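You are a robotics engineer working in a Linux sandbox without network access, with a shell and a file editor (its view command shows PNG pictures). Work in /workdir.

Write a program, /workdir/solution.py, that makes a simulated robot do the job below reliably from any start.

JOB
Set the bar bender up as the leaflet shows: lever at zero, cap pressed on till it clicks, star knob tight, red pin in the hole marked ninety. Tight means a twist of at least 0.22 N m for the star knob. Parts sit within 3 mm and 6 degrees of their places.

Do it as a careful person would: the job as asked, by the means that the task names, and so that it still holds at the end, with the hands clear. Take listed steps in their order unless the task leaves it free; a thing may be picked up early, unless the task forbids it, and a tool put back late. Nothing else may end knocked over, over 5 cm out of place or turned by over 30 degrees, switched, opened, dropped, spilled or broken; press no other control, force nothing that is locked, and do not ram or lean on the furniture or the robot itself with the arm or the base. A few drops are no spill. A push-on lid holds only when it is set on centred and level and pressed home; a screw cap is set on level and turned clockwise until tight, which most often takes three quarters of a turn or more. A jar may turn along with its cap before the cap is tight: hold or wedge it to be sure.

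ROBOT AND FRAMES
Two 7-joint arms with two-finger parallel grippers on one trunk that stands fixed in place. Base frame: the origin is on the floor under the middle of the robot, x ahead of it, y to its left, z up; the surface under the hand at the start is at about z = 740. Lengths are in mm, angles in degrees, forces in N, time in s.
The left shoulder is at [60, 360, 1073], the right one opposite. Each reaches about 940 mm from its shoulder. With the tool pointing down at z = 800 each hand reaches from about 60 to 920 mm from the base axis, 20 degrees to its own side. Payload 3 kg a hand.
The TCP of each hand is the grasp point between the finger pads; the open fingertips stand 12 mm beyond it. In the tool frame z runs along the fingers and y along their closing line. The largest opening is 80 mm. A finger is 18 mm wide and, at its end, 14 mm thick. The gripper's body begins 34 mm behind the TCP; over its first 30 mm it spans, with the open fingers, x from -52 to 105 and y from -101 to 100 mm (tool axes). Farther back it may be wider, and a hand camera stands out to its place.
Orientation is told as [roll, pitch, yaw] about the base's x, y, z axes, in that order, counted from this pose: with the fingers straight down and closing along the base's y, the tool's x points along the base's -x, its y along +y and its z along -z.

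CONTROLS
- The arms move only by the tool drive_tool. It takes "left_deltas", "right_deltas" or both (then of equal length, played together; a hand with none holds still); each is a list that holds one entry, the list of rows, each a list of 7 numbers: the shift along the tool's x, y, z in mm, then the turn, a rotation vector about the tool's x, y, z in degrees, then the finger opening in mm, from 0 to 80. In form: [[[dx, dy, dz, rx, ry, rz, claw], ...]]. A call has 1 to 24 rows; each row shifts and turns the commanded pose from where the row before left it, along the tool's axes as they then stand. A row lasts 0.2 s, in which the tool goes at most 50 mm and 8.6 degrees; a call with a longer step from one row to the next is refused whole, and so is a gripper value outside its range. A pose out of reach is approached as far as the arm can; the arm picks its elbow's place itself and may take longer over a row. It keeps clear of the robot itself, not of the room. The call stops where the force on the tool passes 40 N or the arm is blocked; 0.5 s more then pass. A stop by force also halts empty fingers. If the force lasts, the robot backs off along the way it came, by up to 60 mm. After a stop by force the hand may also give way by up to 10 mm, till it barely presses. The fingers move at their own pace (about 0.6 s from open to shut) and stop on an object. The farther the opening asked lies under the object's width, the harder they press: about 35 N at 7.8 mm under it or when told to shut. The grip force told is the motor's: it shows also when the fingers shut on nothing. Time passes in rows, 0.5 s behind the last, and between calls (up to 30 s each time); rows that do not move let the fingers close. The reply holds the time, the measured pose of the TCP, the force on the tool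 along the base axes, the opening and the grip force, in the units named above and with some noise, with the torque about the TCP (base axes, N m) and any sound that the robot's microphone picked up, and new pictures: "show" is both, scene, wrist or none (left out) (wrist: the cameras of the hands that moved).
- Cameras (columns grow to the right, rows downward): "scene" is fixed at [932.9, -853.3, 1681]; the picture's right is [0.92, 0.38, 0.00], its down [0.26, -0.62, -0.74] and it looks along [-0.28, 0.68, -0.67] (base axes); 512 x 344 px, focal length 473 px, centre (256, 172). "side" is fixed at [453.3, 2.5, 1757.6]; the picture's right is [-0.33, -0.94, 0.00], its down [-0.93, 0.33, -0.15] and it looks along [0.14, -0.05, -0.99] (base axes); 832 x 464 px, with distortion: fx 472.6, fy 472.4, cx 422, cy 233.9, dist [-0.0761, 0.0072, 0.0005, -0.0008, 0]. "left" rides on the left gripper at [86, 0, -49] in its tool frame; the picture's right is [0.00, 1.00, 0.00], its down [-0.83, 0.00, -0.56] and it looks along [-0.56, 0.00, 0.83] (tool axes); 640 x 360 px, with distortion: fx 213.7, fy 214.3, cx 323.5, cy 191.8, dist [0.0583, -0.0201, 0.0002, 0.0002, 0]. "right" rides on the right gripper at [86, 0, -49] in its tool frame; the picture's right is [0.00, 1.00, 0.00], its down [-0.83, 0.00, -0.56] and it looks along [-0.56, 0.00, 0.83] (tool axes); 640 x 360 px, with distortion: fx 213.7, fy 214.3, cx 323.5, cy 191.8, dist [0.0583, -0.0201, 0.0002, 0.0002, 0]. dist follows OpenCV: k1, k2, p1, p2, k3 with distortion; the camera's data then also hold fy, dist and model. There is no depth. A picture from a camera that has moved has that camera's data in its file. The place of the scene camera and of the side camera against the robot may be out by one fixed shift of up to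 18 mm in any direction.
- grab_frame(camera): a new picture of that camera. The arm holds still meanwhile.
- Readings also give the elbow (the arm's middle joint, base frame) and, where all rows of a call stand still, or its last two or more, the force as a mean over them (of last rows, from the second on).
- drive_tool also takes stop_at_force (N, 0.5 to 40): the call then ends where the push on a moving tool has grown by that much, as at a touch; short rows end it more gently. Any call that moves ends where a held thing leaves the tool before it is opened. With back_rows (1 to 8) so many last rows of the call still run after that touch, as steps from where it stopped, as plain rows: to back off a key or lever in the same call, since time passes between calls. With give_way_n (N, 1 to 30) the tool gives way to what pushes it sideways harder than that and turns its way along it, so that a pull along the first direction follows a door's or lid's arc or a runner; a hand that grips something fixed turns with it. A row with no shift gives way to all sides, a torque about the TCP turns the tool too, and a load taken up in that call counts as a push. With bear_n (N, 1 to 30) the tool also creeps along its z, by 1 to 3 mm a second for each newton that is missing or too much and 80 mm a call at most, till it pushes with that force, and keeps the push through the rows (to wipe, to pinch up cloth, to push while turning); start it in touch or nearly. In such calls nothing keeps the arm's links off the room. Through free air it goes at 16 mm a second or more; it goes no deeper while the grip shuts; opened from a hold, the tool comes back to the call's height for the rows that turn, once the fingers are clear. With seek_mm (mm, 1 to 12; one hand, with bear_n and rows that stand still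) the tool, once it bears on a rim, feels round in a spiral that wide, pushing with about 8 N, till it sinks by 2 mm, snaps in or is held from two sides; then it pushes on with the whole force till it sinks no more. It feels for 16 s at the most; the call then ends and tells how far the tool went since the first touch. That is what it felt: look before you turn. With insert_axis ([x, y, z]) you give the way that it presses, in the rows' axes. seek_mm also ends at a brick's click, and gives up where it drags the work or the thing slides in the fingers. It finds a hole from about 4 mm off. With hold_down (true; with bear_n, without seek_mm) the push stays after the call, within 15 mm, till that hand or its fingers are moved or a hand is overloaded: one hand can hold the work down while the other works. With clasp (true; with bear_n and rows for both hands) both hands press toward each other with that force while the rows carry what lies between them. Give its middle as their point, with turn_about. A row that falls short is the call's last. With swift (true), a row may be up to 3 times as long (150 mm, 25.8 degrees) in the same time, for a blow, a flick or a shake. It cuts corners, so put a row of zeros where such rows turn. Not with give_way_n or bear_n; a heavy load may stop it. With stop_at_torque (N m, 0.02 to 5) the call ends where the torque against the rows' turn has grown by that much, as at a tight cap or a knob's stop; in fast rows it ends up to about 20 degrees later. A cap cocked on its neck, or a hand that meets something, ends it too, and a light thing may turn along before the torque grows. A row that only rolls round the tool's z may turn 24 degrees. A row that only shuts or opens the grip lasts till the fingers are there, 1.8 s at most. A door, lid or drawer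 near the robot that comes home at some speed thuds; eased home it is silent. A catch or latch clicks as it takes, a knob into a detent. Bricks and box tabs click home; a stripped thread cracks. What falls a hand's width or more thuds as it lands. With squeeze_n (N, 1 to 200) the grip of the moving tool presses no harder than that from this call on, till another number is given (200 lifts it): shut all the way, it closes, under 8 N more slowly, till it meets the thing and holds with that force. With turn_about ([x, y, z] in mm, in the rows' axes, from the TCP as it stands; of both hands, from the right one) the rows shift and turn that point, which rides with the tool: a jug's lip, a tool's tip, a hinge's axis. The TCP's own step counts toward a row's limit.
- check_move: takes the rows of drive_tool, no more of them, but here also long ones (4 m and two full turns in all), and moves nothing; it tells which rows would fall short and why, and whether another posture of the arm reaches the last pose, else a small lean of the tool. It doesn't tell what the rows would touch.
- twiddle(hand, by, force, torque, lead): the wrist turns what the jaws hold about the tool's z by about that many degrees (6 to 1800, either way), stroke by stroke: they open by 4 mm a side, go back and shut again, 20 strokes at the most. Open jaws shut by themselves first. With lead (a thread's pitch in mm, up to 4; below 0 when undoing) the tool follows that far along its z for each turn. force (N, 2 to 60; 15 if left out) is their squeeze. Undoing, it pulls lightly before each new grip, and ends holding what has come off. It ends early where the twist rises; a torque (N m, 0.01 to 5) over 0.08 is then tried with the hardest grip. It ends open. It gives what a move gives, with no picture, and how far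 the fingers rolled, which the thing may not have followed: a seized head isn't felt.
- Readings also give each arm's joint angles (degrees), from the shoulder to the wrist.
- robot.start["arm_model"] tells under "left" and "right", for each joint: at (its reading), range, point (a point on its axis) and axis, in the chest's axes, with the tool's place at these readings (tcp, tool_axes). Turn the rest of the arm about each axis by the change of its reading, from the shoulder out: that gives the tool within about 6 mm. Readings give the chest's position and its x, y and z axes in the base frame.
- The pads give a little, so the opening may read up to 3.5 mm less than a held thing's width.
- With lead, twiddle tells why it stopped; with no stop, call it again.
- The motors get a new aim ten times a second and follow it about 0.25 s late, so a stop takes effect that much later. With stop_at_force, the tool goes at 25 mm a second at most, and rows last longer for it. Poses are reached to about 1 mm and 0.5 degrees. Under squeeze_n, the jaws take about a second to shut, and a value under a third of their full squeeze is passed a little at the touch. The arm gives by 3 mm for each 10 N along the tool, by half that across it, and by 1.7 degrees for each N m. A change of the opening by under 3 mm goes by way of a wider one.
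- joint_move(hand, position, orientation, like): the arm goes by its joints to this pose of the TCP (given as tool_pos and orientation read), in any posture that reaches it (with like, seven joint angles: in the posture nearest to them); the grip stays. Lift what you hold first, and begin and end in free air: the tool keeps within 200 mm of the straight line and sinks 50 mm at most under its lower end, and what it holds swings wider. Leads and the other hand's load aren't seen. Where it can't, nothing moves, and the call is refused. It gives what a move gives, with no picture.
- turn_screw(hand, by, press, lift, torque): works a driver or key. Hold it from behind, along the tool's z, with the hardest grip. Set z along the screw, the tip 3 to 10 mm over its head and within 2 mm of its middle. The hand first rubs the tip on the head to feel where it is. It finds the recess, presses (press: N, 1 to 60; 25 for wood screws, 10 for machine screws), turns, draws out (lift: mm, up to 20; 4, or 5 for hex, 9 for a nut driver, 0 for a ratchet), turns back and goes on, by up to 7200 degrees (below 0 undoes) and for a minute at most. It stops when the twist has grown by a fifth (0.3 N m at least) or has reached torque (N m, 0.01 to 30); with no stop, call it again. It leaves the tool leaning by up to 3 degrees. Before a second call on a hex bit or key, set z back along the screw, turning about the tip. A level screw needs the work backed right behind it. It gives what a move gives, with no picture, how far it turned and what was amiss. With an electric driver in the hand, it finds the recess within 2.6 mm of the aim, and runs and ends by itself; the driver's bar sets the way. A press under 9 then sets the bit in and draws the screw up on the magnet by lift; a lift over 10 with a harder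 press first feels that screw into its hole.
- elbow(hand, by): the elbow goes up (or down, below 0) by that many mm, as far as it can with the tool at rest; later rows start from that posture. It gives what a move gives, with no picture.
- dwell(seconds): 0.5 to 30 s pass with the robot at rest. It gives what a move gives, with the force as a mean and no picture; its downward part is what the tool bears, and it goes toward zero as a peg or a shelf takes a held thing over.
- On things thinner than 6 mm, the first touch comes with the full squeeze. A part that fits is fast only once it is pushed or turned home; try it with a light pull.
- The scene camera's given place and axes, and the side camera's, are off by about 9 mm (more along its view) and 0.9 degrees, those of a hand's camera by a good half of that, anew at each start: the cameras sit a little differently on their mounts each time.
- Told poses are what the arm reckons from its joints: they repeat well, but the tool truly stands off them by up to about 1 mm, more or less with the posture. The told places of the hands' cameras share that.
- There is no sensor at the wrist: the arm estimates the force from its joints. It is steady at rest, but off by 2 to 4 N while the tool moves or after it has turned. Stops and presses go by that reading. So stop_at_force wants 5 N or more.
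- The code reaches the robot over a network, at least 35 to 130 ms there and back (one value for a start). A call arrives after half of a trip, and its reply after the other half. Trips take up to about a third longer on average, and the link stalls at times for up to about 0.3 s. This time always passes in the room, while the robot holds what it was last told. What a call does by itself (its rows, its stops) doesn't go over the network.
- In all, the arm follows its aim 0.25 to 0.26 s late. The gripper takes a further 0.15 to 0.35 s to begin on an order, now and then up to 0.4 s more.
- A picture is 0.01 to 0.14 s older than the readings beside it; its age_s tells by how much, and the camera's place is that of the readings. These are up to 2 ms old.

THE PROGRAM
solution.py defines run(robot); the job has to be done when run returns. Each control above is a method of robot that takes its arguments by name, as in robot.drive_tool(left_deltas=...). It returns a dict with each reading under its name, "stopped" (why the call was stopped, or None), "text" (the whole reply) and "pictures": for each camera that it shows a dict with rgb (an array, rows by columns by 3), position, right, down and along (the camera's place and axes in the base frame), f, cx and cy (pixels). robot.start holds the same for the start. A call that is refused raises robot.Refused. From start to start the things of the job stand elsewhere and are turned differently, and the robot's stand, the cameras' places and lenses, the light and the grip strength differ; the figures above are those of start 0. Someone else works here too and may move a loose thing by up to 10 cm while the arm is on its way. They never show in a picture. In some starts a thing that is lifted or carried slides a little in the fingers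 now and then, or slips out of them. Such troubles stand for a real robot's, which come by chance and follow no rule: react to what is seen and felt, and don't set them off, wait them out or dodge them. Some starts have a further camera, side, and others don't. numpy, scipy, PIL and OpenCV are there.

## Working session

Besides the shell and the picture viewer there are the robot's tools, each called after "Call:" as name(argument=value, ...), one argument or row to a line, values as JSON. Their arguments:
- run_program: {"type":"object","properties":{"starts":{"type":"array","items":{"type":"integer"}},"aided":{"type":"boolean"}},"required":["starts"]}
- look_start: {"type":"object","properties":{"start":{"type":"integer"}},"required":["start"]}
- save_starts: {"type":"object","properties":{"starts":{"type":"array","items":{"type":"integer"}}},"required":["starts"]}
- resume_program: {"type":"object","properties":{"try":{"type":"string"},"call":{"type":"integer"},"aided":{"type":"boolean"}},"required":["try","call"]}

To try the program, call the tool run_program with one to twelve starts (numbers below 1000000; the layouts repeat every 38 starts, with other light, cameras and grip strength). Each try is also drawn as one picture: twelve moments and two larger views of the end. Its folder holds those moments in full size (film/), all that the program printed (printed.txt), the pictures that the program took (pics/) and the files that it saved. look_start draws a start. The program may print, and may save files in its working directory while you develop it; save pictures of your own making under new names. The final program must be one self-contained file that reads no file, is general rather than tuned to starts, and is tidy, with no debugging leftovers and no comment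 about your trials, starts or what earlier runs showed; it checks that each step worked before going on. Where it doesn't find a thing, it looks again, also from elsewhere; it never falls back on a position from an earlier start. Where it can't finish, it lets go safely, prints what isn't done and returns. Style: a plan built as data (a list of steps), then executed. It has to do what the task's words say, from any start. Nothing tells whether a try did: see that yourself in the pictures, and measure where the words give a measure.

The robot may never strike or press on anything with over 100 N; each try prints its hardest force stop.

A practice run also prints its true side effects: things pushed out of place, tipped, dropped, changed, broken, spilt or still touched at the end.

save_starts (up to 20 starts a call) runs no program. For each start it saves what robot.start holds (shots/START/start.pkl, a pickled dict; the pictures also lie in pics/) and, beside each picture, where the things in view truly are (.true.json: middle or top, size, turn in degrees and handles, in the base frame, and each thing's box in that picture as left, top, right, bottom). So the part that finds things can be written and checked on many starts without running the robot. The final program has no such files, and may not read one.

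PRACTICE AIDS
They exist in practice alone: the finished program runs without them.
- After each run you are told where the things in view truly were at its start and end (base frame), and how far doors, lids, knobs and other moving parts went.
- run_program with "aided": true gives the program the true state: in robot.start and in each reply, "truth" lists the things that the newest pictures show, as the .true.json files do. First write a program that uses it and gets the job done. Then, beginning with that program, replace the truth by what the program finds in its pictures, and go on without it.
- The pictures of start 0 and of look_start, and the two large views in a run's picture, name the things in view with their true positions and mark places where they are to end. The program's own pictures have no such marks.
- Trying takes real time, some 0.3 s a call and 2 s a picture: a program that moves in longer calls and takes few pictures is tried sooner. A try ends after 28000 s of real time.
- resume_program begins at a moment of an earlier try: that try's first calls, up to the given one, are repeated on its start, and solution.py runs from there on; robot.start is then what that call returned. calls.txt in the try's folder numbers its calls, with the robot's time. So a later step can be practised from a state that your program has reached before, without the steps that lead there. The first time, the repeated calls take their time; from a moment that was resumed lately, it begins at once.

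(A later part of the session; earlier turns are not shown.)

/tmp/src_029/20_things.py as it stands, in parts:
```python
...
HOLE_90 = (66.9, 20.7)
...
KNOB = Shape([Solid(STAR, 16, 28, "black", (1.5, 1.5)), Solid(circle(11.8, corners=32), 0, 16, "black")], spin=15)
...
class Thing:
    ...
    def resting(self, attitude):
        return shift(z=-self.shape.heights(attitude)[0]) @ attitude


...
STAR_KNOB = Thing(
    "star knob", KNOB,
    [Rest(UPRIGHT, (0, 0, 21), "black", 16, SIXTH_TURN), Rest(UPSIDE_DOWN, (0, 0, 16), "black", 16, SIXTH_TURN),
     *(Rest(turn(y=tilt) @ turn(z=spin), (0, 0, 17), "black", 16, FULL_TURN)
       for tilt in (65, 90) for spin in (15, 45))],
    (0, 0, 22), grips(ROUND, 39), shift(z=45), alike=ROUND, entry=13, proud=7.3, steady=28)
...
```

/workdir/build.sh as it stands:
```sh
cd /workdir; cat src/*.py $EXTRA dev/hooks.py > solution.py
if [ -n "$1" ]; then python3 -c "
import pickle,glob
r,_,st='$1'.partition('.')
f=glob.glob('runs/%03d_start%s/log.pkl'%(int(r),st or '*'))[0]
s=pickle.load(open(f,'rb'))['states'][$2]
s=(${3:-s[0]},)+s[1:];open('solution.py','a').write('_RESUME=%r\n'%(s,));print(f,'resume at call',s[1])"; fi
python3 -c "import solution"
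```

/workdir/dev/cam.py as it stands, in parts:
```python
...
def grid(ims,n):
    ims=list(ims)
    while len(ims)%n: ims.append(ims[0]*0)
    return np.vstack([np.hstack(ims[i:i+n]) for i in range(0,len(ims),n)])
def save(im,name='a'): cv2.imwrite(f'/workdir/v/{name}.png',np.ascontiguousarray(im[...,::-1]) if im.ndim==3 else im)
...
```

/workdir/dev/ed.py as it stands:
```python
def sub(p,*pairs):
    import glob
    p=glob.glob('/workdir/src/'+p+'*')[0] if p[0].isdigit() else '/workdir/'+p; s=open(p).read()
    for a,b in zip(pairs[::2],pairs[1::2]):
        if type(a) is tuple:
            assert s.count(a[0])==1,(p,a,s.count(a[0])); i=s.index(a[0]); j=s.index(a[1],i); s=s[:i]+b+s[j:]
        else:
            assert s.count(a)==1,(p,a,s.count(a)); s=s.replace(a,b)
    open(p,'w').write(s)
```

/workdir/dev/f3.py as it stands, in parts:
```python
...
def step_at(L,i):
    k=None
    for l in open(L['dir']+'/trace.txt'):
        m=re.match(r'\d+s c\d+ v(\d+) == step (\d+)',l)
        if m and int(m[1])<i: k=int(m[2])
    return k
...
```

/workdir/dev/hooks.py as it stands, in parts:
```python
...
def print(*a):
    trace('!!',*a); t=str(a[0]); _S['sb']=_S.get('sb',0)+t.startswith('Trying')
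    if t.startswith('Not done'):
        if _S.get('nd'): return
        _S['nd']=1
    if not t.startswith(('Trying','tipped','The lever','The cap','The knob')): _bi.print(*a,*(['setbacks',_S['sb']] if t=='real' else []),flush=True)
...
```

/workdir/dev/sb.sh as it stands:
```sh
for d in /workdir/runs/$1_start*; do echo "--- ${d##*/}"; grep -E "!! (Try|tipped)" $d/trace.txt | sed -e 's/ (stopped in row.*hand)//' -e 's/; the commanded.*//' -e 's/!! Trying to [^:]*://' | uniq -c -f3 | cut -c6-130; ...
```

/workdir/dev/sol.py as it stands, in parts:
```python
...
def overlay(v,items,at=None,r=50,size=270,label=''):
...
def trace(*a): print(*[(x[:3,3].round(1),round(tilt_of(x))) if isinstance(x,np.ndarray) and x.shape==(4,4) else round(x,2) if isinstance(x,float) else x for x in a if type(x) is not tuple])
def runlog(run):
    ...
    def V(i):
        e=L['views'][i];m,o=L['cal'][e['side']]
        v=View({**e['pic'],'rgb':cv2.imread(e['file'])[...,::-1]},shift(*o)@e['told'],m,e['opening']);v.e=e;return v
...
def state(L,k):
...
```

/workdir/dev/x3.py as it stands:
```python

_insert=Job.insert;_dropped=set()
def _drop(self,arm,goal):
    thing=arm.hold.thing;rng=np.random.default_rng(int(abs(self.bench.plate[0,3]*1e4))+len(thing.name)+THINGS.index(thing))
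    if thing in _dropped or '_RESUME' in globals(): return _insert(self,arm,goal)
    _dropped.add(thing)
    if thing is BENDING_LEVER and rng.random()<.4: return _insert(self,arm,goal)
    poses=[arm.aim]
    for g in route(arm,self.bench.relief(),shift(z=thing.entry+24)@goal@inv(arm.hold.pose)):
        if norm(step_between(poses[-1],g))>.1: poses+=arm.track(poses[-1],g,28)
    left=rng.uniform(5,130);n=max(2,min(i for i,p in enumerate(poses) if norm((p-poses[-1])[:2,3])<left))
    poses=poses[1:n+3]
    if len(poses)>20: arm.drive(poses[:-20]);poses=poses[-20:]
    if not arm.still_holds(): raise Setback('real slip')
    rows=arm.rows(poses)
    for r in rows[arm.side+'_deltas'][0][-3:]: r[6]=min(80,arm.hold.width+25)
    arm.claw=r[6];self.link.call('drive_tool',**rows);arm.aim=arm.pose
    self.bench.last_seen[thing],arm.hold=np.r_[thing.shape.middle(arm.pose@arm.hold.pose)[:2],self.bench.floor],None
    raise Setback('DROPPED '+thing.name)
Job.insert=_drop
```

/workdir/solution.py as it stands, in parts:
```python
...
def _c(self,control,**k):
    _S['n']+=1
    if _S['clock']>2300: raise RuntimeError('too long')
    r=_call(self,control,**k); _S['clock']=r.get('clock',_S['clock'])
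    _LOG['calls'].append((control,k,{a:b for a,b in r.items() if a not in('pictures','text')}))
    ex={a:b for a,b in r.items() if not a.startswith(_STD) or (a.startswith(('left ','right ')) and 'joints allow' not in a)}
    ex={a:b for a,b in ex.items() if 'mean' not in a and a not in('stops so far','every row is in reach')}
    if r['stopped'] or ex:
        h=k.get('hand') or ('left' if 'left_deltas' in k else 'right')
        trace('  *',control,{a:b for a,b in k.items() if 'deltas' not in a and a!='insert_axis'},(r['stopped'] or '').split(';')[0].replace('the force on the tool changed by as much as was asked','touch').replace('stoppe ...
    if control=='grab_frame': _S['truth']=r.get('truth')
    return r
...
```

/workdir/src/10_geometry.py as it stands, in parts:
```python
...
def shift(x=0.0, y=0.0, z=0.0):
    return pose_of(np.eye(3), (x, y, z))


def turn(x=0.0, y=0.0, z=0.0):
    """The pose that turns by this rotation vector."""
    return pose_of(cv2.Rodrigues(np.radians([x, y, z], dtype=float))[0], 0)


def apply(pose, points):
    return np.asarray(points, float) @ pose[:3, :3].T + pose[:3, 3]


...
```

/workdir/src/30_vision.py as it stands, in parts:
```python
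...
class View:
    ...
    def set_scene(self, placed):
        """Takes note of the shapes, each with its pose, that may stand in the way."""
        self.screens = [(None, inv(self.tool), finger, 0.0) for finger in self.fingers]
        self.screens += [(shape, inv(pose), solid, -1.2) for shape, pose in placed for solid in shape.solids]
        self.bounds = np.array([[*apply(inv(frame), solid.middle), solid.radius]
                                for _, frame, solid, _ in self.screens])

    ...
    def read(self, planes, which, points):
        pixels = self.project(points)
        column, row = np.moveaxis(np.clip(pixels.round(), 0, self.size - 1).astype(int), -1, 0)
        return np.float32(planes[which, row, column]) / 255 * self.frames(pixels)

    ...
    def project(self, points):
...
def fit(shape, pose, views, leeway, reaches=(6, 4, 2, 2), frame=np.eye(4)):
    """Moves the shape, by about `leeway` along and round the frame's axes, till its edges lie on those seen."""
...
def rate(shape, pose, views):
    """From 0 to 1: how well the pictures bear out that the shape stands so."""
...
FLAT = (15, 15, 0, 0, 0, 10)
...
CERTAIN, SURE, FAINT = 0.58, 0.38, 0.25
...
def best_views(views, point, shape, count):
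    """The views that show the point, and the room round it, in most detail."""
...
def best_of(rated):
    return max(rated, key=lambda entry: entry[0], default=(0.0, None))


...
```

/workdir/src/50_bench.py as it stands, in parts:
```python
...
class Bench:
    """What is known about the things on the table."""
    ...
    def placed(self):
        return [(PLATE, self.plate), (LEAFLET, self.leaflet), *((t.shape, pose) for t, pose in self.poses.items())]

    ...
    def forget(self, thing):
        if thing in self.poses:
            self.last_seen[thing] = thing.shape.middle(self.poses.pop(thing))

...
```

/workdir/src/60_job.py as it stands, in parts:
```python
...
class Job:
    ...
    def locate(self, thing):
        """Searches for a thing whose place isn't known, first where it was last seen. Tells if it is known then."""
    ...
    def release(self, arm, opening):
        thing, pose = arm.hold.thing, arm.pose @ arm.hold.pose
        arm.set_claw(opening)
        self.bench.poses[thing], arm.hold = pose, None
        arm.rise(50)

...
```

```bash
cd /workdir && sh dev/sb.sh 033; grep -E "heard" runs/033_start*/trace.txt | grep -v snap | cut -c1-170; grep -h "knob stands" runs/033_*/trace.txt | cut -c1-100
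```

```text
--- 033_start77
--- 033_start79
 1 161s c50 v19  stopped in row 8 (right hand): the held thing left the tool
 1 354s c138 v38  the forming roll or a thing beside it lies differently now.
--- 033_start81
--- 033_start82
--- 033_start84
 1 194s c70 v25  the counter roller or a thing beside it lies differently now.
 1 244s c101 v31  the retaining cap is not seen where it was.
--- 033_start86
--- 033_start87
--- 033_start89
--- 033_start90
 1 254s c95 v29  stopped in row 22 (left hand): the held thing left the tool
 1 308s c117 v37  the retaining cap is not seen where it was.
 1 489s c210 v56  stopped in row 17 (left hand): the held thing left the tool
 1 1148s c330 v86  stopped in row 10 (right hand): the held thing left the tool
--- 033_start91
--- 033_start92
--- 033_start93
 1 173s c52 v19  stopped in row 7 (left hand): the held thing left the tool
612s c206 v45 !! The knob stands a twist of at least 0.34 N m.
667s c225 v51 !! The knob stands a twist of at least 0.36 N m.
592s c217 v47 !! The knob stands a twist of at least 0.38 N m.
623s c218 v47 !! The knob stands a twist of at least 0.35 N m.
666s c235 v55 !! The knob stands a twist of at least 0.36 N m.
628s c208 v45 !! The knob stands a twist of at least 0.31 N m.
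593s c212 v47 !! The knob stands a twist of at least 0.58 N m.
604s c206 v47 !! The knob stands a twist of at least 0.30 N m.
1131s c318 v84 !! The knob stands a twist of at least 0.48 N m.
584s c196 v45 !! The knob stands a twist of at least 0.39 N m.
603s c202 v45 !! The knob stands a twist of at least 0.41 N m.
709s c245 v56 !! The knob stands a twist of at least 0.37 N m.
```

```bash
cd /workdir && awk '{t=$1+0} t>=470 && t<=1060' runs/033_start90/trace.txt | cut -c1-200 | head -60
```

```text
474s c204 v55 follow star knob 0.82 0.82 [-0.55 0.08 0 0 0 -0.26] E[-0.3 1.4 -0.1]
479s c207 v56 follow star knob 0.83 0.84 [0.13 -0.11 0 0 0 0.18] E[-0.2 1.3 -0.1]
484s c209 v56 grip 38.20 39 38.7 [-0.13 -0.03 3.07]
489s c210 v56   * drive_tool {} row 17 (left hand): the held thing left the tool {} [-0.9, -1.9, -1.4] [0.22, 0.15, -0.02] 0.00
489s c210 v56 !! Trying to put the star knob on the post: stopped in row 17 (left hand): the held thing left the tool; the commanded pose is now the measured one.
498s c214 v58 find star knob 0.37 <798.2 240.3 767.9 yaw 34.5 lean 0 v> True E[-2.8 -2.7 -0.1 tilt 180/180]
498s c214 v58 on seat star knob 0.14 -0.03 [0.03 -0.02 5.21 0 0 14.19] E[-96.2 -312.4 66.2 tilt 0/180]
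539s c218 v60 find star knob 0.68 <801.0 243.7 767.9 yaw 30.8 lean 0 v> True E[-0.0 0.7 -0.1 tilt 180/180]
539s c218 v60 on seat star knob 0.11 0.01 [0.03 0 -1.01 0 0 1.65] E[-96.2 -312.3 59.9 tilt 0/180]
580s c222 v62 find star knob 0.79 <800.7 243.3 767.9 yaw 30.8 lean 0 v> True E[-0.3 0.3 -0.1 tilt 180/180]
580s c222 v62 on seat star knob 0.00 -0.20 [0 0 7.30 0 0 30.00] E[-96.2 -312.3 68.2 tilt 0/180]
622s c227 v64 on seat bending lever 0.81 0.63 [-0.11 0.21 0 0 0 -0.17] E[-0.6 0.4 0.4 yaw -0.1]
622s c227 v64 !! The lever stands 0.2 degrees from zero.
622s c227 v64 plan left 51.85 <800.7 245.0 757.7 yaw -89.2 lean 34 v> 57 <500.0 10.0 762.3 yaw -120.0 lean -51 v>
640s c235 v65 follow star knob 0.82 0.82 [-0.13 -0.55 0 0 0 -0.07] E[-0.4 -0.3 -0.1 tilt 180/180]
645s c238 v66 follow star knob 0.80 0.79 [0.15 -0.10 0 0 0 -0.11] E[-0.3 -0.3 -0.1 tilt 180/180]
651s c240 v66 grip 38.40 39 39.3 [4.60 0.44 11.09]
658s c243 v67 hold 0.69 [0.78 0.20 -1.27 0.87 0.02 0.66] 38.40 E[-0.4 0.2 -0.1 tilt 94/95] plate [0.63 -0.23 0.07]
678s c251 v69 find star knob 0.52 <489.5 4.9 760.8 yaw 149.0 tilt 90> True E[-1.3 0.9 0.8 tilt 90/97]
678s c251 v69 on seat star knob 0.24 0.11 [-0.01 0.01 2.65 0 0 5.54] E[206.8 -85.3 57.6 tilt 0/97]
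718s c255 v71 find star knob 0.52 <490.7 5.1 760.8 yaw 150.4 tilt 90> True E[-0.4 1.2 0.8 tilt 90/97]
718s c255 v71 on seat star knob 0.00 -0.20 [0 0 7.30 0 0 30.00] E[206.8 -85.3 62.2 tilt 0/97]
759s c259 v73 find star knob 0.52 <489.4 5.0 760.8 yaw 149.3 tilt 90> True E[-1.4 1.0 0.8 tilt 90/97]
759s c259 v73 on seat star knob 0.22 0.11 [-0.01 -0.02 6.95 0 0 15.29] E[206.8 -85.4 61.9 tilt 0/97]
806s c265 v75 find star knob 0.58 <514.4 32.4 751.6 yaw -95.2 tilt 65> True E[6.5 8.5 -2.5 tilt 65/97]
806s c265 v75 on seat star knob 0.22 0.09 [-0.01 0 -4.30 0 0 8.16] E[206.8 -85.3 50.6 tilt 0/97]
847s c269 v77 find star knob 0.60 <489.1 3.9 760.8 yaw 148.6 tilt 90> True E[-1.6 -0.2 0.8 tilt 90/97]
847s c269 v77 on seat star knob 0.20 0.06 [0.02 -0.06 1.65 0 0 0.29] E[206.8 -85.4 56.6 tilt 0/97]
882s c272 v79 on seat bending lever 0.78 0.65 [-0.14 0.15 0 0 0 -0.13] E[-0.5 0.3 0.4 yaw -0.1]
882s c272 v79 !! The lever stands 0.1 degrees from zero.
882s c272 v79 plan right 16.27 <501.5 24.4 763.0 yaw 58.6 lean -42 v> 57 <705.6 -71.4 824.9 yaw 110.0 lean 48 v>
891s c278 v80 follow star knob 0.70 0.70 [1.24 -0.04 0 -0.58 -0.97 1.46] E[-0.7 -0.1 0.8 tilt 90/97]
891s c278 v80 follow stop block 0.82 0.82 [0.29 -0.53 0 0 0 0.16] E[-0.4 0.3 -0.1 yaw 0.1]
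895s c281 v81 follow star knob 0.73 0.75 [-0.05 0.05 0 -0.08 -0.13 0.18] E[-0.8 0.0 0.8 tilt 90/97]
902s c283 v81 grip 38.40 39 39.2 [0.64 -0.23 2.49]
910s c286 v82 hold 0.65 [1.33 0.63 -0.93 1.35 0.51 2.89] 38.40 E[0.0 -1.9 0.4 tilt 1/7] plate [-0.56 0.69 -0.47]
914s c289 v82 line [-0.25 0.54 0.12 0.30 0.04 0.28]
916s c290 v82   * drive_tool {'stop_at_force': 8} row 7 (right hand): touch {} [-1.2, -1.1, -1.6] [0.16, -0.06, -0.43] 38.40
916s c290 v82 down [0.35 0.34 5.72 0.21 0 0.28] [-1.20 -1.10 -1.60]
919s c291 v82   * drive_tool {'bear_n': 10, 'seek_mm': 4.0} row 3 (right hand): it sank and bears again, or is held from two sides {'the right tool went since the first touch': [0.4, -3.2, -5.2]} [0.3
919s c291 v82 seek [1.05 -2.76 0.32 0.89 -0.05 0.30]
924s c294 v83 on seat star knob 0.71 0.53 [-0.17 -0.14 8.13 0 0 42.10] E[-0.4 0.5 1.1]
924s c294 v83 == step 12 tighten the star knob
1001s c298 v83   * twiddle {'hand': 'right', 'by': 900, 'force': 20, 'torque': 0.35200000000000004, 'lead': 1.25}  {'fingers rolled': 900.0, 'strokes': 7} [0.2, 0.2, -1.5] [0.1, 0.0, -0.16] 59.40
1005s c300 v83 unwound <704.8 -69.1 829.9 yaw 72.1 lean 0 v> [12.50 46.20 14.50 87.60 -14.10 48.00 -40.00]
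```

```bash
cd /workdir && EXTRA=dev/x3.py sh build.sh && sed -i "s/_S\['clock'\]>2300/_S['clock']>3000/" solution.py && grep -c "3000" solution.py
```

```text
1
```

Call:
run_program(
  starts=[115,117,119,120,122,124],
  aided=true,
)

```text
start 115: the program ran to its end; ended at 1890 s after 660 calls; force stops 0; side effects: none; picture: runs/034_start115/film.png
truly, at the start (base frame, mm): bending lever middle [606.0, -128.0, 762.0], turned 5.0 degrees; counter roller middle [479.0, 1.0, 753.0], turned -171.0 degrees; forming roll middle [465.0, 229.0, 753.0], turned 21.0 degrees; nylon washer middle [490.0, 315.0, 744.0], turned 9.0 degrees; stop block middle [427.0, -244.0, 758.0], turned 116.0 degrees; angle pin middle [914.0, -173.0, 768.0], turned 114.0 degrees; retaining cap middle [572.0, 396.0, 747.0], turned 36.0 degrees; star knob middle [684.0, 488.0, 754.0], turned -136.0 degrees; pin block middle [705.0, -270.0, 755.0], turned -90.0 degrees
truly, at the end (base frame, mm): bending lever middle [655.0, -26.0, 778.0], turned -90.0 degrees; counter roller middle [655.0, 33.0, 779.0], turned -123.0 degrees; forming roll middle [655.0, 80.0, 779.0], turned 5.0 degrees; nylon washer middle [655.0, 80.0, 796.0], turned -32.0 degrees; stop block middle [597.0, 37.0, 774.0], turned 90.0 degrees; angle pin middle [722.0, 100.0, 768.0], turned 44.0 degrees; retaining cap middle [655.0, 33.0, 800.0], turned 120.0 degrees; star knob middle [655.0, 80.0, 815.0], turned 125.0 degrees
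The bar bender is set up.
real 2771 cpu 862 MB 237 setbacks 11

start 117: the program ran to its end; ended at 1349 s after 522 calls; force stops 0; side effects: none; picture: runs/034_start117/film.png
truly, at the start (base frame, mm): bending lever middle [602.0, -209.0, 762.0], turned 14.0 degrees; counter roller middle [516.0, -82.0, 753.0], turned -50.0 degrees; forming roll middle [467.0, 290.0, 753.0], turned -134.0 degrees; nylon washer middle [594.0, 321.0, 744.0], turned 59.0 degrees; stop block middle [793.0, -319.0, 758.0], turned -15.0 degrees; angle pin middle [828.0, -264.0, 768.0], turned 100.0 degrees; retaining cap middle [591.0, 192.0, 747.0], turned 25.0 degrees; star knob middle [699.0, 240.0, 754.0], turned -171.0 degrees; pin block middle [705.0, -320.0, 755.0], turned -90.0 degrees; leaflet middle [915.0, -12.0, 873.0], turned -94.0 degrees
truly, at the end (base frame, mm): bending lever middle [655.0, -76.0, 778.0], turned -90.0 degrees; counter roller middle [655.0, -16.0, 779.0], turned -103.0 degrees; forming roll middle [655.0, 30.0, 779.0], turned -133.0 degrees; nylon washer middle [655.0, 30.0, 796.0], turned 62.0 degrees; stop block middle [597.0, -13.0, 774.0], turned -90.0 degrees; angle pin middle [722.0, 50.0, 768.0], turned -136.0 degrees; retaining cap middle [655.0, -17.0, 800.0], turned -91.0 degrees; star knob middle [655.0, 30.0, 815.0], turned 162.0 degrees
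The bar bender is set up.
real 1729 cpu 387 MB 233 setbacks 10

start 119: the program ran to its end; ended at 1615 s after 591 calls; force stops 0; side effects: none; picture: runs/034_start119/film.png
truly, at the start (base frame, mm): bending lever middle [618.0, -184.0, 762.0], turned -66.0 degrees; counter roller middle [728.0, 345.0, 753.0], turned -103.0 degrees; forming roll middle [599.0, 43.0, 753.0], turned 76.0 degrees; nylon washer middle [588.0, 281.0, 744.0], turned 172.0 degrees; stop block middle [646.0, -377.0, 758.0], turned 48.0 degrees; angle pin middle [760.0, -414.0, 768.0], turned -82.0 degrees; retaining cap middle [520.0, 240.0, 747.0], turned -20.0 degrees; star knob middle [792.0, 262.0, 754.0], turned 147.0 degrees; pin block middle [805.0, -320.0, 755.0], turned -90.0 degrees
truly, at the end (base frame, mm): bending lever middle [754.0, -76.0, 778.0], turned -91.0 degrees; counter roller middle [755.0, -16.0, 779.0], turned -118.0 degrees; forming roll middle [755.0, 31.0, 779.0], turned -5.0 degrees; nylon washer middle [755.0, 31.0, 796.0], turned 153.0 degrees; stop block middle [697.0, -12.0, 774.0], turned -90.0 degrees; angle pin middle [822.0, 51.0, 768.0], turned -82.0 degrees; retaining cap middle [755.0, -16.0, 800.0], turned -169.0 degrees; star knob middle [755.0, 30.0, 815.0], turned 129.0 degrees
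The bar bender is set up.
real 1964 cpu 462 MB 236 setbacks 8

start 120: the program ran to its end; ended at 2429 s after 734 calls; force stops 0; side effects: none; picture: runs/034_start120/film.png
truly, at the start (base frame, mm): bending lever middle [684.0, -143.0, 762.0], turned -25.0 degrees; counter roller middle [519.0, 174.0, 753.0], turned -16.0 degrees; forming roll middle [441.0, 131.0, 753.0], turned -55.0 degrees; nylon washer middle [720.0, 278.0, 744.0], turned 114.0 degrees; stop block middle [376.0, -17.0, 758.0], turned 5.0 degrees; angle pin middle [831.0, -311.0, 768.0], turned -176.0 degrees; retaining cap middle [595.0, 453.0, 747.0], turned -148.0 degrees; star knob middle [725.0, 472.0, 754.0], turned 85.0 degrees; pin block middle [705.0, -270.0, 755.0], turned -90.0 degrees
truly, at the end (base frame, mm): 
The bar bender is set up.
real 3193 cpu 1019 MB 238 setbacks 13

start 122: the program ran to its end; ended at 2036 s after 623 calls; force stops 0; side effects: none; picture: runs/034_start122/film.png
truly, at the start (base frame, mm): bending lever middle [745.0, -282.0, 762.0], turned -5.0 degrees; counter roller middle [796.0, -59.0, 753.0], turned -107.0 degrees; forming roll middle [530.0, 285.0, 753.0], turned 82.0 degrees; nylon washer middle [797.0, 94.0, 744.0], turned 24.0 degrees; stop block middle [497.0, -165.0, 758.0], turned -4.0 degrees; angle pin middle [731.0, -475.0, 768.0], turned 128.0 degrees; retaining cap middle [741.0, 241.0, 747.0], turned -75.0 degrees; star knob middle [722.0, 369.0, 754.0], turned -45.0 degrees; pin block middle [705.0, -370.0, 755.0], turned -90.0 degrees
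truly, at the end (base frame, mm): bending lever middle [656.0, -126.0, 778.0], turned -89.0 degrees; counter roller middle [656.0, -67.0, 779.0], turned -16.0 degrees; forming roll middle [655.0, -20.0, 779.0], turned 53.0 degrees; nylon washer middle [655.0, -20.0, 796.0], turned -16.0 degrees; stop block middle [597.0, -62.0, 774.0], turned 90.0 degrees; angle pin middle [722.0, 0.0, 768.0], turned -65.0 degrees; retaining cap middle [656.0, -67.0, 800.0], turned 75.0 degrees; star knob middle [655.0, -20.0, 815.0], turned 126.0 degrees
The bar bender is set up.
real 3364 cpu 1307 MB 236 setbacks 8

start 124: the program ran to its end; ended at 2152 s after 525 calls; force stops 0; side effects: bend roller on the floor; picture: runs/034_start124/film.png
truly, at the start (base frame, mm): bending lever middle [533.0, -221.0, 762.0], turned 7.0 degrees; counter roller middle [638.0, 172.0, 753.0], turned 70.0 degrees; forming roll middle [722.0, 147.0, 753.0], turned 101.0 degrees; nylon washer middle [419.0, 0.0, 744.0], turned 135.0 degrees; stop block middle [470.0, -325.0, 758.0], turned 109.0 degrees; angle pin middle [767.0, -345.0, 768.0], turned -164.0 degrees; retaining cap middle [396.0, 234.0, 747.0], turned 34.0 degrees; star knob middle [578.0, 361.0, 754.0], turned 143.0 degrees; pin block middle [705.0, -370.0, 755.0], turned -90.0 degrees; leaflet middle [908.0, -93.0, 873.0], turned -99.0 degrees
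truly, at the end (base frame, mm): bending lever middle [655.0, -126.0, 778.0], turned -90.0 degrees; counter roller middle [1033.0, -1300.0, 18.0], turned 77.0 degrees; forming roll middle [722.0, 147.0, 753.0], turned 101.0 degrees; nylon washer middle [419.0, 0.0, 744.0], turned 135.0 degrees; stop block middle [470.0, -325.0, 758.0], turned 109.0 degrees; angle pin middle [767.0, -345.0, 768.0], turned -164.0 degrees; retaining cap middle [396.0, 234.0, 747.0], turned 34.0 degrees; star knob middle [578.0, 361.0, 754.0], turned 143.0 degrees
Not done: put the counter roller on the lever's stud.
real 2724 cpu 928 MB 233 setbacks 10
```

```bash
cd /workdir && sh dev/sb.sh 034
```

```text
--- 034_start115
 1 161s c50 v19  DROPPED bending lever.
 1 259s c89 v29  DROPPED counter roller.
 1 351s c135 v41  DROPPED retaining cap.
 1 521s c217 v61  DROPPED forming roll.
 1 585s c241 v67  stopped in row 8 (right hand): the held thing left the tool
 1 651s c265 v73  stopped in row 9 (right hand): the held thing left the tool
 1 782s c315 v85  DROPPED nylon washer.
 1 881s c359 v97  DROPPED star knob.
 1 1482s c479 v123  DROPPED stop block.
 1 1696s c576 v147  DROPPED angle pin.
 1 1758s c599 v155  stopped in row 24 (left hand): the held thing left the tool
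--- 034_start117
 1 159s c50 v19  DROPPED bending lever.
 1 257s c89 v29  DROPPED counter roller.
 1 345s c134 v41  DROPPED retaining cap.
 1 507s c212 v61  DROPPED forming roll.
 1 596s c253 v71  DROPPED nylon washer.
 1 640s c271 v77  the nylon washer is not seen where it was.
 1 722s c312 v87  DROPPED star knob.
 1 1043s c384 v98  DROPPED stop block.
 1 1088s c404 v105  the stop block is not in the fingers as it was.
 1 1190s c454 v115  DROPPED angle pin.
--- 034_start119
 1 224s c89 v27  DROPPED counter roller.
 1 337s c141 v39  DROPPED retaining cap.
 1 576s c238 v67  DROPPED forming roll.
 1 638s c249 v73  the fingers can't get at the forming roll.
 1 759s c292 v85  DROPPED nylon washer.
 1 831s c331 v95  DROPPED star knob.
 1 1118s c397 v106  DROPPED stop block.
 1 1347s c498 v130  DROPPED angle pin.
--- 034_start120
 1 159s c50 v19  DROPPED bending lever.
 1 264s c91 v29  DROPPED counter roller.
 1 478s c150 v54  the counter roller is not seen where it was.
 2 749s c213 v80  the fingers can't get at the counter roller.
 1 1263s c333 v125  the counter roller or a thing beside it lies differently now.
 1 1327s c367 v133  the retaining cap or a thing beside it lies differently now.
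 1 1348s c380 v135  DROPPED retaining cap.
 1 1512s c453 v152  DROPPED forming roll.
 1 1646s c503 v164  DROPPED nylon washer.
 1 1731s c543 v174  DROPPED star knob.
 1 2238s c647 v198  DROPPED stop block.
 1 2349s c697 v210  DROPPED angle pin.
--- 034_start122
 1 161s c50 v19  DROPPED bending lever.
 1 260s c89 v29  DROPPED counter roller.
 1 345s c131 v39  DROPPED retaining cap.
 1 527s c214 v59  DROPPED forming roll.
 1 627s c257 v69  DROPPED nylon washer.
 1 785s c325 v86  DROPPED star knob.
 1 1707s c481 v128  DROPPED stop block.
 1 1869s c554 v145  DROPPED angle pin.
--- 034_start124
 1 206s c75 v25  DROPPED counter roller.
 9 418s c127 v47  the counter roller is nowhere to be seen.
```

View /workdir/runs/034_start120/film.png

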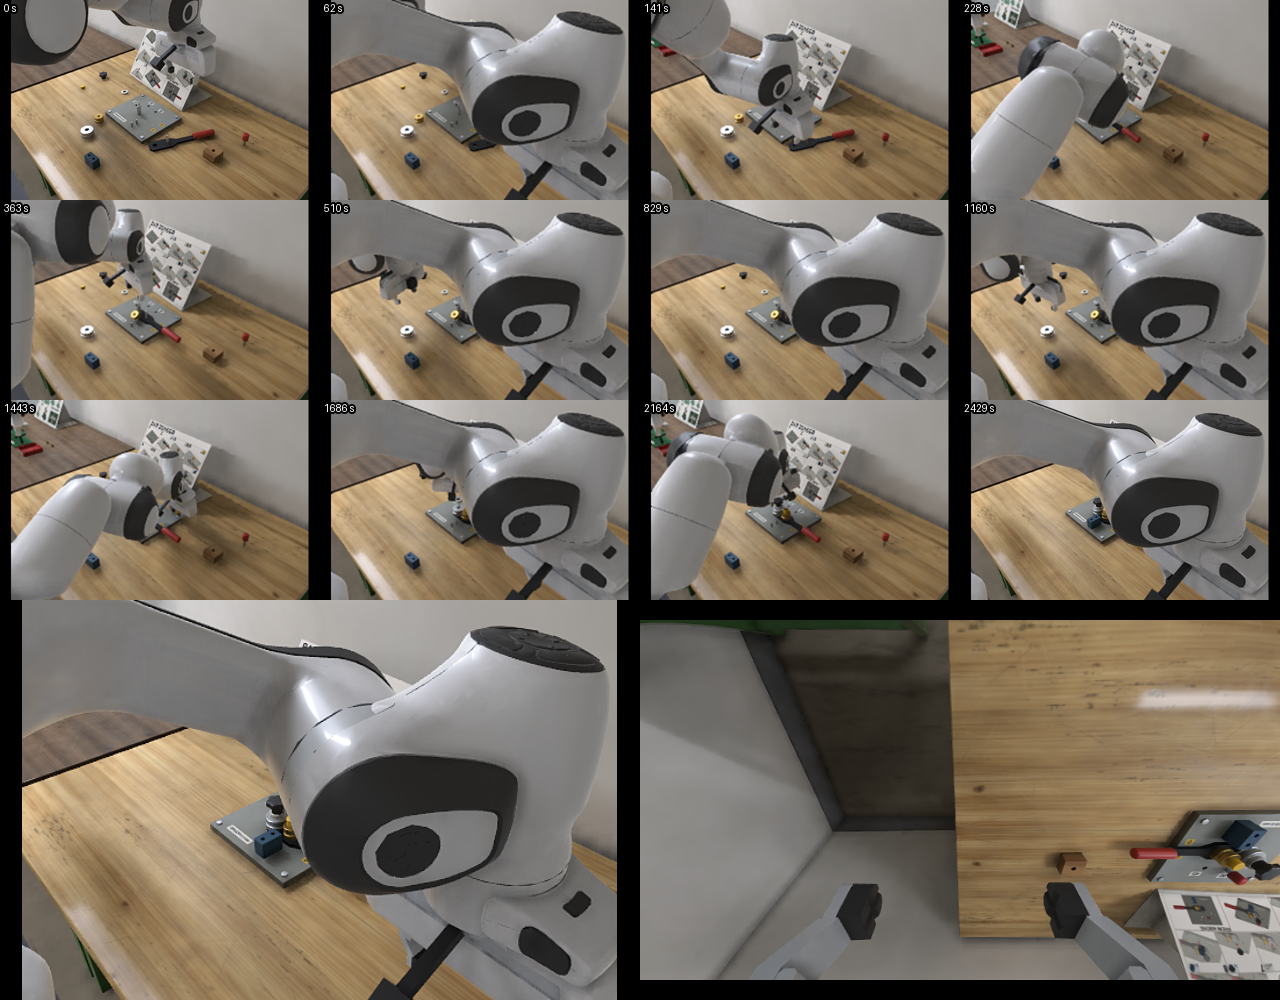

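```bash
cd /workdir && for d in runs/02[6-9]_* runs/03*; do grep -h "find star knob.*True" $d/trace.txt | sed -e "s/^/${d##*/} /" | awk '{print $1,$4,$8,$(NF-4),$(NF-3),$(NF-2),$NF}' ; done | grep -v "^026\|^027" | head -100
```

```text
028_start11 v84 0.67 E[-0.4 0.5 0.4 65/65]
028_start11 v88 0.84 E[-0.1 0.5 -0.2 180/180]
028_start11 v95 0.59 E[-0.8 0.2 0.7 90/97]
028_start14 v94 0.69 E[-1.1 -0.1 -0.0 65/65]
028_start17 v90 0.73 E[-0.7 0.1 0.4 64/64]
028_start17 v94 0.79 E[-0.3 0.0 -0.1 180/180]
028_start17 v101 0.54 E[-0.8 0.4 0.7 90/97]
028_start19 v97 0.73 E[0.2 -0.5 0.4 65/65]
028_start19 v101 0.79 E[0.9 -0.0 -0.2 180/180]
028_start19 v108 0.53 E[1.2 -0.2 0.7 90/97]
028_start3 v85 0.56 E[0.2 0.4 0.5 64/65]
028_start3 v89 0.66 E[-0.1 0.4 -0.1 180/180]
028_start3 v96 0.51 E[-225.5 78.7 0.8 89/97]
028_start3 v98 0.49 E[-0.6 0.4 0.8 90/97]
028_start9 v84 0.65 E[-1.1 -0.1 -0.1 64/65]
029_start51 v44 0.63 E[-0.3 0.4 -0.3 65/65]
029_start56 v46 0.74 E[0.4 0.6 0.2 180/180]
029_start56 v48 0.78 E[0.8 -0.5 0.2 180/180]
029_start56 v54 0.80 E[-0.2 -0.8 0.2 180/180]
029_start56 v61 0.48 E[-1.2 -0.6 1.1 90/97]
030_start76 v84 0.54 E[0.0 1.7 -0.8 61/59]
030_start76 v86 0.53 E[0.6 0.5 -1.3 59/59]
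030_start76 v88 0.56 E[0.1 1.2 -1.4 62/59]
030_start76 v90 0.76 E[-1.0 1.4 1.2 65/59]
030_start76 v92 0.73 E[0.1 0.7 -0.2 59/59]
030_start78 v76 0.52 E[0.8 -1.0 0.8 64/65]
030_start78 v78 0.68 E[-0.2 -0.9 0.8 64/65]
030_start83 v78 0.79 15.0> True E[-0.3 -0.7]
030_start88 v76 0.72 16.1> True E[0.6 -0.6]
030_start88 v78 0.79 16.4> True E[0.1 -0.6]
033_start90 v58 0.37 E[-2.8 -2.7 -0.1 180/180]
033_start90 v60 0.68 E[-0.0 0.7 -0.1 180/180]
033_start90 v62 0.79 E[-0.3 0.3 -0.1 180/180]
033_start90 v69 0.52 E[-1.3 0.9 0.8 90/97]
033_start90 v71 0.52 E[-0.4 1.2 0.8 90/97]
033_start90 v73 0.52 E[-1.4 1.0 0.8 90/97]
033_start90 v75 0.58 E[6.5 8.5 -2.5 65/97]
033_start90 v77 0.60 E[-1.6 -0.2 0.8 90/97]
034_start115 v99 0.74 E[-0.4 -0.2 -0.3 179/180]
034_start115 v106 0.55 E[-0.2 -0.8 0.5 90/97]
034_start115 v108 0.49 E[0.5 -1.2 0.5 90/97]
034_start115 v110 0.57 E[-0.1 -0.7 0.5 90/97]
034_start115 v112 0.66 E[-0.9 0.4 0.5 90/97]
034_start115 v114 0.63 E[-0.2 0.2 0.5 90/97]
034_start117 v89 0.81 2.8> True E[-0.8 -0.2]
034_start119 v97 0.85 22.2> True E[-0.1 -0.6]
034_start120 v176 0.70 E[0.3 0.2 -0.7 180/180]
034_start120 v178 0.69 E[0.1 -0.5 -0.7 180/180]
034_start120 v185 0.50 E[-0.6 -0.3 0.2 90/97]
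034_start120 v187 0.63 E[-0.5 -0.0 0.2 90/97]
034_start120 v189 0.62 E[-0.4 -1.0 0.2 90/97]
034_start122 v88 0.36 E[-3.6 -3.8 0.1 152/135]
034_start122 v90 0.44 E[213.9 -189.6 0.0 89/135]
034_start122 v92 0.53 E[1.9 -7.5 3.8 166/135]
034_start122 v94 0.37 E[48.2 -93.5 6.2 6/135]
034_start122 v96 0.44 E[-0.5 -3.7 -9.2 0/135]
034_start122 v98 0.52 E[-1.9 -3.0 -9.2 0/135]
034_start122 v100 0.50 E[-4.1 -4.3 -9.2 0/135]
034_start122 v102 0.49 E[-1.6 -3.1 -9.2 0/135]
034_start122 v104 0.28 E[218.2 -309.9 -5.6 65/135]
034_start122 v106 0.26 E[-22.4 -238.2 6.8 0/135]
034_start122 v108 0.30 E[92.0 -17.6 10.4 65/135]
034_start122 v110 0.38 E[-12.1 3.8 1.7 167/135]
034_start122 v112 0.67 E[-0.8 0.3 -0.4 135/135]
034_start122 v119 0.71 E[-0.8 -0.4 0.4 65/65]
```

```bash
cd /workdir/dev && cat f3.py && cat sol.py | head -60
```

```text
from sol import *
import sol,re
def step_at(L,i):
    k=None
    for l in open(L['dir']+'/trace.txt'):
        m=re.match(r'\d+s c\d+ v(\d+) == step (\d+)',l)
        if m and int(m[1])<i: k=int(m[2])
    return k
if __name__=='__main__':
  ims=[];sol.trace=lambda *a:0
  for a in sys.argv[1:]:
    run,name,*vs=a.split(',');L=runlog(run);th=[t for t in THINGS if t.name.endswith(name)][0]
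    for i in map(int,vs):
        b=state(L,step_at(L,i)).bench;b.forget(th);V=[L['V'](i-1),L['V'](i)];c=V[1].tool@V[1].mount;pt=c[:3,3]+c[:3,2]*(745-c[2,3])/c[2,2];t=time.time()
        r,P=b.find(th,V,pt,True);T=V[1].e['truth'].get(th.name) or V[0].e['truth'].get(th.name);cc=th.shape.corners
        print(run,name,i,'%.2f'%r,P is not None and apply(P,(cc.min(0)+cc.max(0))/2).round(1),P is not None and round(tilt_of(P)),'truth',T and (T['centre'],T['tilt']),'%.0fs'%(time.time()-t),flush=True)
        if T: ims+=[overlay(v,[(th.shape,P)] if P is not None else [],T['centre'],150 if name=='lever' else 45,220,f'{run} {i} {r:.2f}') for v in V]
  save(grid(ims,6))
import glob as _g
exec(compile(''.join(open(f).read() for f in sorted(_g.glob('/workdir/src/*.py'))),'solution','exec'))
import pickle,json,time,sys
from cam import load,start,truth,grid,save
from base import rmat
np.set_printoptions(suppress=True,precision=2,linewidth=170)
def toolpose(rd,h): return pose_of(rmat(rd[h+'_orientation']),rd[h+'_tool_pos'])
def true_pose(t):
    P=shift(*t['centre'][:2],t['foot_top_z'][0])@turn(z=t['yaw'])
    return P@shift(-106.5) if t['name']=='bending lever' else P
def overlay(v,items,at=None,r=50,size=270,label=''):
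    if at is None: s=size/640; M=np.array([[-s,0,s*639],[0,-s,s*359]]); sz=(size,int(360*s))
    else:
        u=v.project(np.array(at,float)); r=r*214/max(30,(inv(v.tool@v.mount)@[*at,1])[2]); s=size/2/r; M=np.array([[-s,0,s*(u[0]+r)],[0,-s,s*(u[1]+r)]]); sz=(size,size)
    im=cv2.warpAffine(v.rgb.astype(np.uint8),M,sz,flags=cv2.INTER_CUBIC)
    for k,(sh,P) in enumerate(items):
        p,_=sh.seen_edges(P,v)
        for q in v.project(apply(P,p))@M[:,:2].T+M[:,2]:
            cv2.circle(im,(int(round(q[0])),int(round(q[1]))),0 if s<1.5 else 1,(0,255,0),-1)
    cv2.putText(im,label,(2,12),0,.42,(0,255,255),1)
    return im
SH={'forming roll':ROLL,'counter roller':ROLLER,'star knob':KNOB,'retaining cap':CAP,'nylon washer':WASHER,'stop block':BLOCK,'angle pin':PIN,'bending lever':LEVER,'pin block':HOLDER}
def trace(*a): print(*[(x[:3,3].round(1),round(tilt_of(x))) if isinstance(x,np.ndarray) and x.shape==(4,4) else round(x,2) if isinstance(x,float) else x for x in a if type(x) is not tuple])
def runlog(run):
    r,_,st=str(run).partition('.');d=sorted(_g.glob(f'/workdir/runs/{int(r):03d}_start{st or "*"}'))[0];L=pickle.load(open(d+'/log.pkl','rb'))
    fs=[f for f in sorted(_g.glob(d+'/pics/*.png'),key=lambda f:int(f.split('/')[-1].split('_')[0])) if '/000_' not in f and f.endswith(('left.png','right.png'))];k=len(fs)-sum(e['n']>0 for e in L['views'])
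    for e in L['views']:
        if e['n']==0: e['file']=f"{d}/pics/000_{e['side']}.png"
        else: e['file']=fs[k] if k<len(fs) else None;k+=1
    def V(i):
        e=L['views'][i];m,o=L['cal'][e['side']]
        v=View({**e['pic'],'rgb':cv2.imread(e['file'])[...,::-1]},shift(*o)@e['told'],m,e['opening']);v.e=e;return v
    L['V']=V;L['dir']=d;return L
class FakeRobot:
    Refused=ValueError
    def __init__(s,k): s.start=pickle.load(open(f'/workdir/shots/{k}/start.pkl','rb'))
_FIX=pickle.load(open('/workdir/dev/fix.pkl','rb'))
ORDER=(BENDING_LEVER,COUNTER_ROLLER,RETAINING_CAP,FORMING_ROLL,NYLON_WASHER,STAR_KNOB,STOP_BLOCK,ANGLE_PIN)
def world(k,upto=None):
    link=Link(FakeRobot(k));arms=[Arm(link,s) for s in('left','right')];b=Bench()
    b.plate=shift(*_FIX[k][0],756);b.leaflet=_FIX[k][1];T=truth(k)
    for t in THINGS:
        if t.name in T: b.poses[t]=true_pose(T[t.name])
    for t in ORDER:
        if upto is None or t is upto: break
        b.poses[t]=b.seat(t)
    return arms,b
def fp(a):
    b=a@FINGERS_DOWN; return f"<{a[0,3]:.0f} {a[1,3]:.0f} {a[2,3]:.1f} yaw {np.degrees(np.arctan2(-b[0,1],b[1,1])):.0f} lean {np.degrees(np.arcsin(b[2,0])):.0f}>"
def ft(t): return t and f"{t.take.arm.side} cost {t.cost:.1f} take {fp(t.take.pose)} {t.take.cost:.1f} leave {fp(t.leave.pose)} {t.leave.cost:.1f} tilt {tilt_of(t.goal):.0f}"

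def state(L,k):
    import io,base64
    src=open('/workdir/dev/hooks.py').read();G=dict(globals());G['_S']={'link':None};G['_pk']=pickle
    exec(src[src.index('import io as _io'):src.index('def _state(')],G)
    A,D,R=G['_U'](io.BytesIO(base64.b64decode(L['states'][k][2]))).load()
    G['_S']['arms']={a.side:a for a in map(G['_dec'],A)};j=object.__new__(Job);j.__dict__.update(G['_dec'](D))
    j.link=object.__new__(Link);j.link.readings=R
    for a in j.arms: a.link=j.link
    return j
```

```bash
cd /workdir/dev && cat > t20.py <<'EOF'
from sol import *
from f3 import step_at
ims=[]
for run,vs in (('33.90',(69,71,77)),('34.115',(106,108)),('34.120',(185,)),('28.17',(101,)),('29.56',(61,))):
    L=runlog(run)
    for i in vs:
        b=state(L,step_at(L,i)).bench;b.forget(STAR_KNOB);V=[L['V'](i-1),L['V'](i)]
        for v in V: v.set_scene(b.placed())
        T=V[1].e['truth']['star knob'];out=[]
        for tilt in (90,97):
            best=[]
            for spin in (15,45):
                for yaw in range(0,360,15):
                    P=turn(z=yaw)@STAR_KNOB.resting(turn(y=tilt)@turn(z=spin));m=apply(P,(0,0,14));P=shift(T['centre'][0]-m[0],T['centre'][1]-m[1],b.floor)@P
                    best.append((rate(KNOB,P,V),P))
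            best=sorted(best,key=lambda e:-e[0])[:4]
            r,P=best_of((rate(KNOB,Q,V),Q) for Q in (fit(KNOB,P,V,FLAT) for _,P in best));out.append(round(r,2))
            if i==vs[0] and len(ims)<12: ims+=[overlay(v,[(KNOB,P)],T['centre'],35,300,f'{run} {tilt} {r:.2f}') for v in V]
        print(run,i,out,flush=True)
save(grid(ims,4))
EOF
python3 t20.py
```

```text
33.90 69 [np.float64(0.52), np.float64(0.49)]
33.90 71 [np.float64(0.51), np.float64(0.55)]
33.90 77 [np.float64(0.59), np.float64(0.55)]
34.115 106 [np.float64(0.56), np.float64(0.53)]
34.115 108 [np.float64(0.46), np.float64(0.68)]
34.120 185 [np.float64(0.49), np.float64(0.57)]
28.17 101 [np.float64(0.54), np.float64(0.58)]
29.56 61 [np.float64(0.5), np.float64(0.55)]
```

View /workdir/v/a.png

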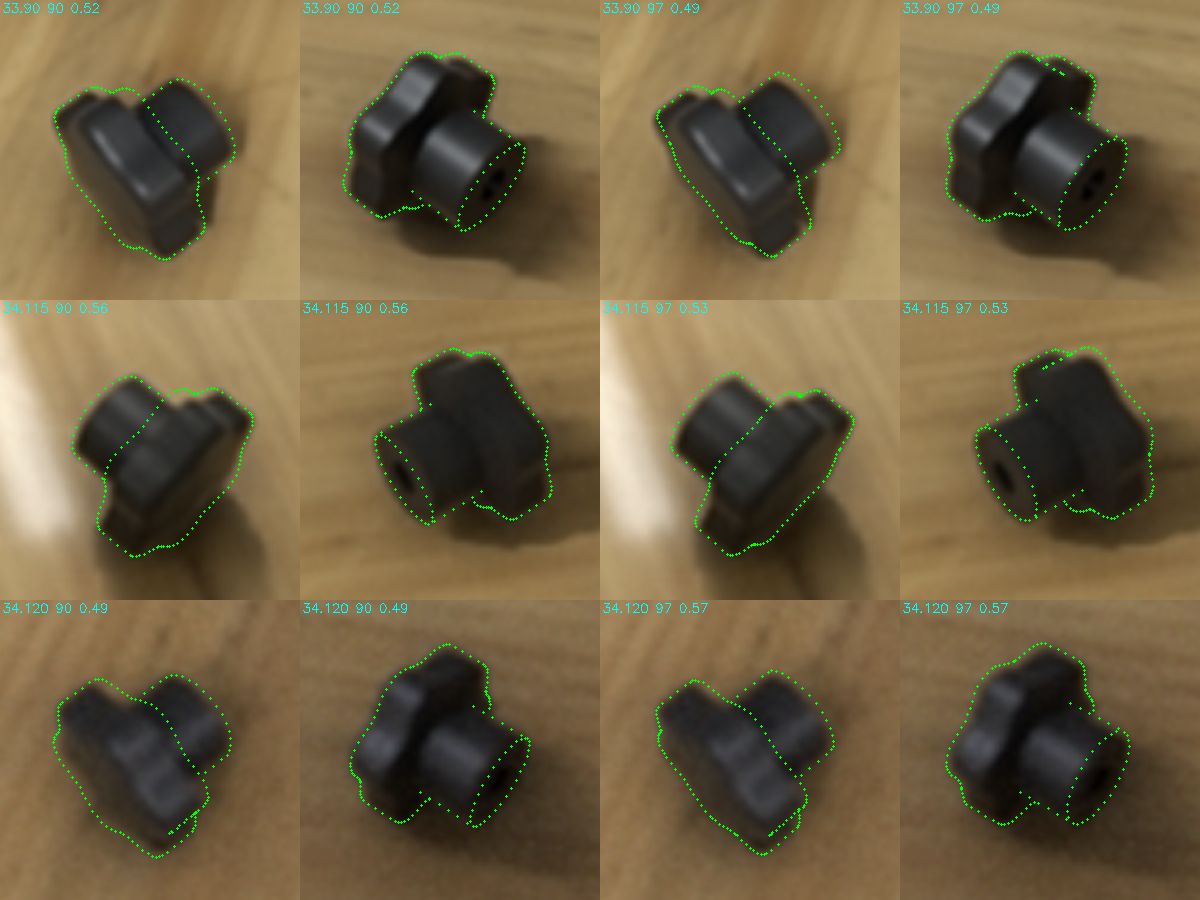

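```bash
cd /workdir/dev && python3 - <<'EOF'
from ed import sub
sub('60','''    def locate(self, thing):
''','''    def locate(self, thing, good_enough=CERTAIN):
''','''            if rating > CERTAIN:
                break
        return bench.note''','''            if rating > good_enough:
                break
        return bench.note''','''        self.release(arm, transfer.leave.opening)
        self.bench.forget(thing)
        self.locate(thing)
''','''        self.release(arm, transfer.leave.opening)
        self.bench.forget(thing)
        self.locate(thing, (SURE + CERTAIN) / 2)
''')
EOF
cat > t21.py <<'EOF'
from sol import *
import glob,os
seen={}
for d in sorted(glob.glob('/workdir/runs/0[23]*_start*')):
    r,s=os.path.basename(d).split('_start')
    if os.path.exists(d+'/log.pkl') and '== step 0' in open(d+'/trace.txt').read(): seen[int(s)%38]=f'{int(r)}.{s}'
print(sorted(seen))
ims=[]
for k in sorted(seen):
    L=runlog(seen[k]);P=L['plate'];c=apply(P,(82,25,0));best=None
    b=Bench();b.plate=P;b.leaflet=L['leaflet']
    Vs=[L['V'](i) for i in range(2,18) if L['views'][i]['file']]
    for v in Vs: v.set_scene(b.placed())
    v=best_views(Vs,c,None,1)[0]
    g=np.stack(np.meshgrid(np.linspace(105,52,180),np.linspace(55,-4,200),[0.],indexing='ij'),-1)[:,:,0]
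    im=cv2.remap(v.rgb.astype(np.uint8),v.project(apply(P,g)).astype(np.float32),None,cv2.INTER_CUBIC)
    cv2.drawMarker(im,(int((55-HOLE_90[1])/59*200),int((105-HOLE_90[0])/53*180)),(0,255,0),0,8);cv2.putText(im,str(k),(2,12),0,.45,(0,255,255),1);ims.append(im)
save(grid(ims,5))
EOF
python3 t21.py
```

```text
[0, 1, 2, 3, 4, 5, 6, 7, 8, 9, 10, 11, 12, 13, 14, 15, 16, 17, 18, 19]
```

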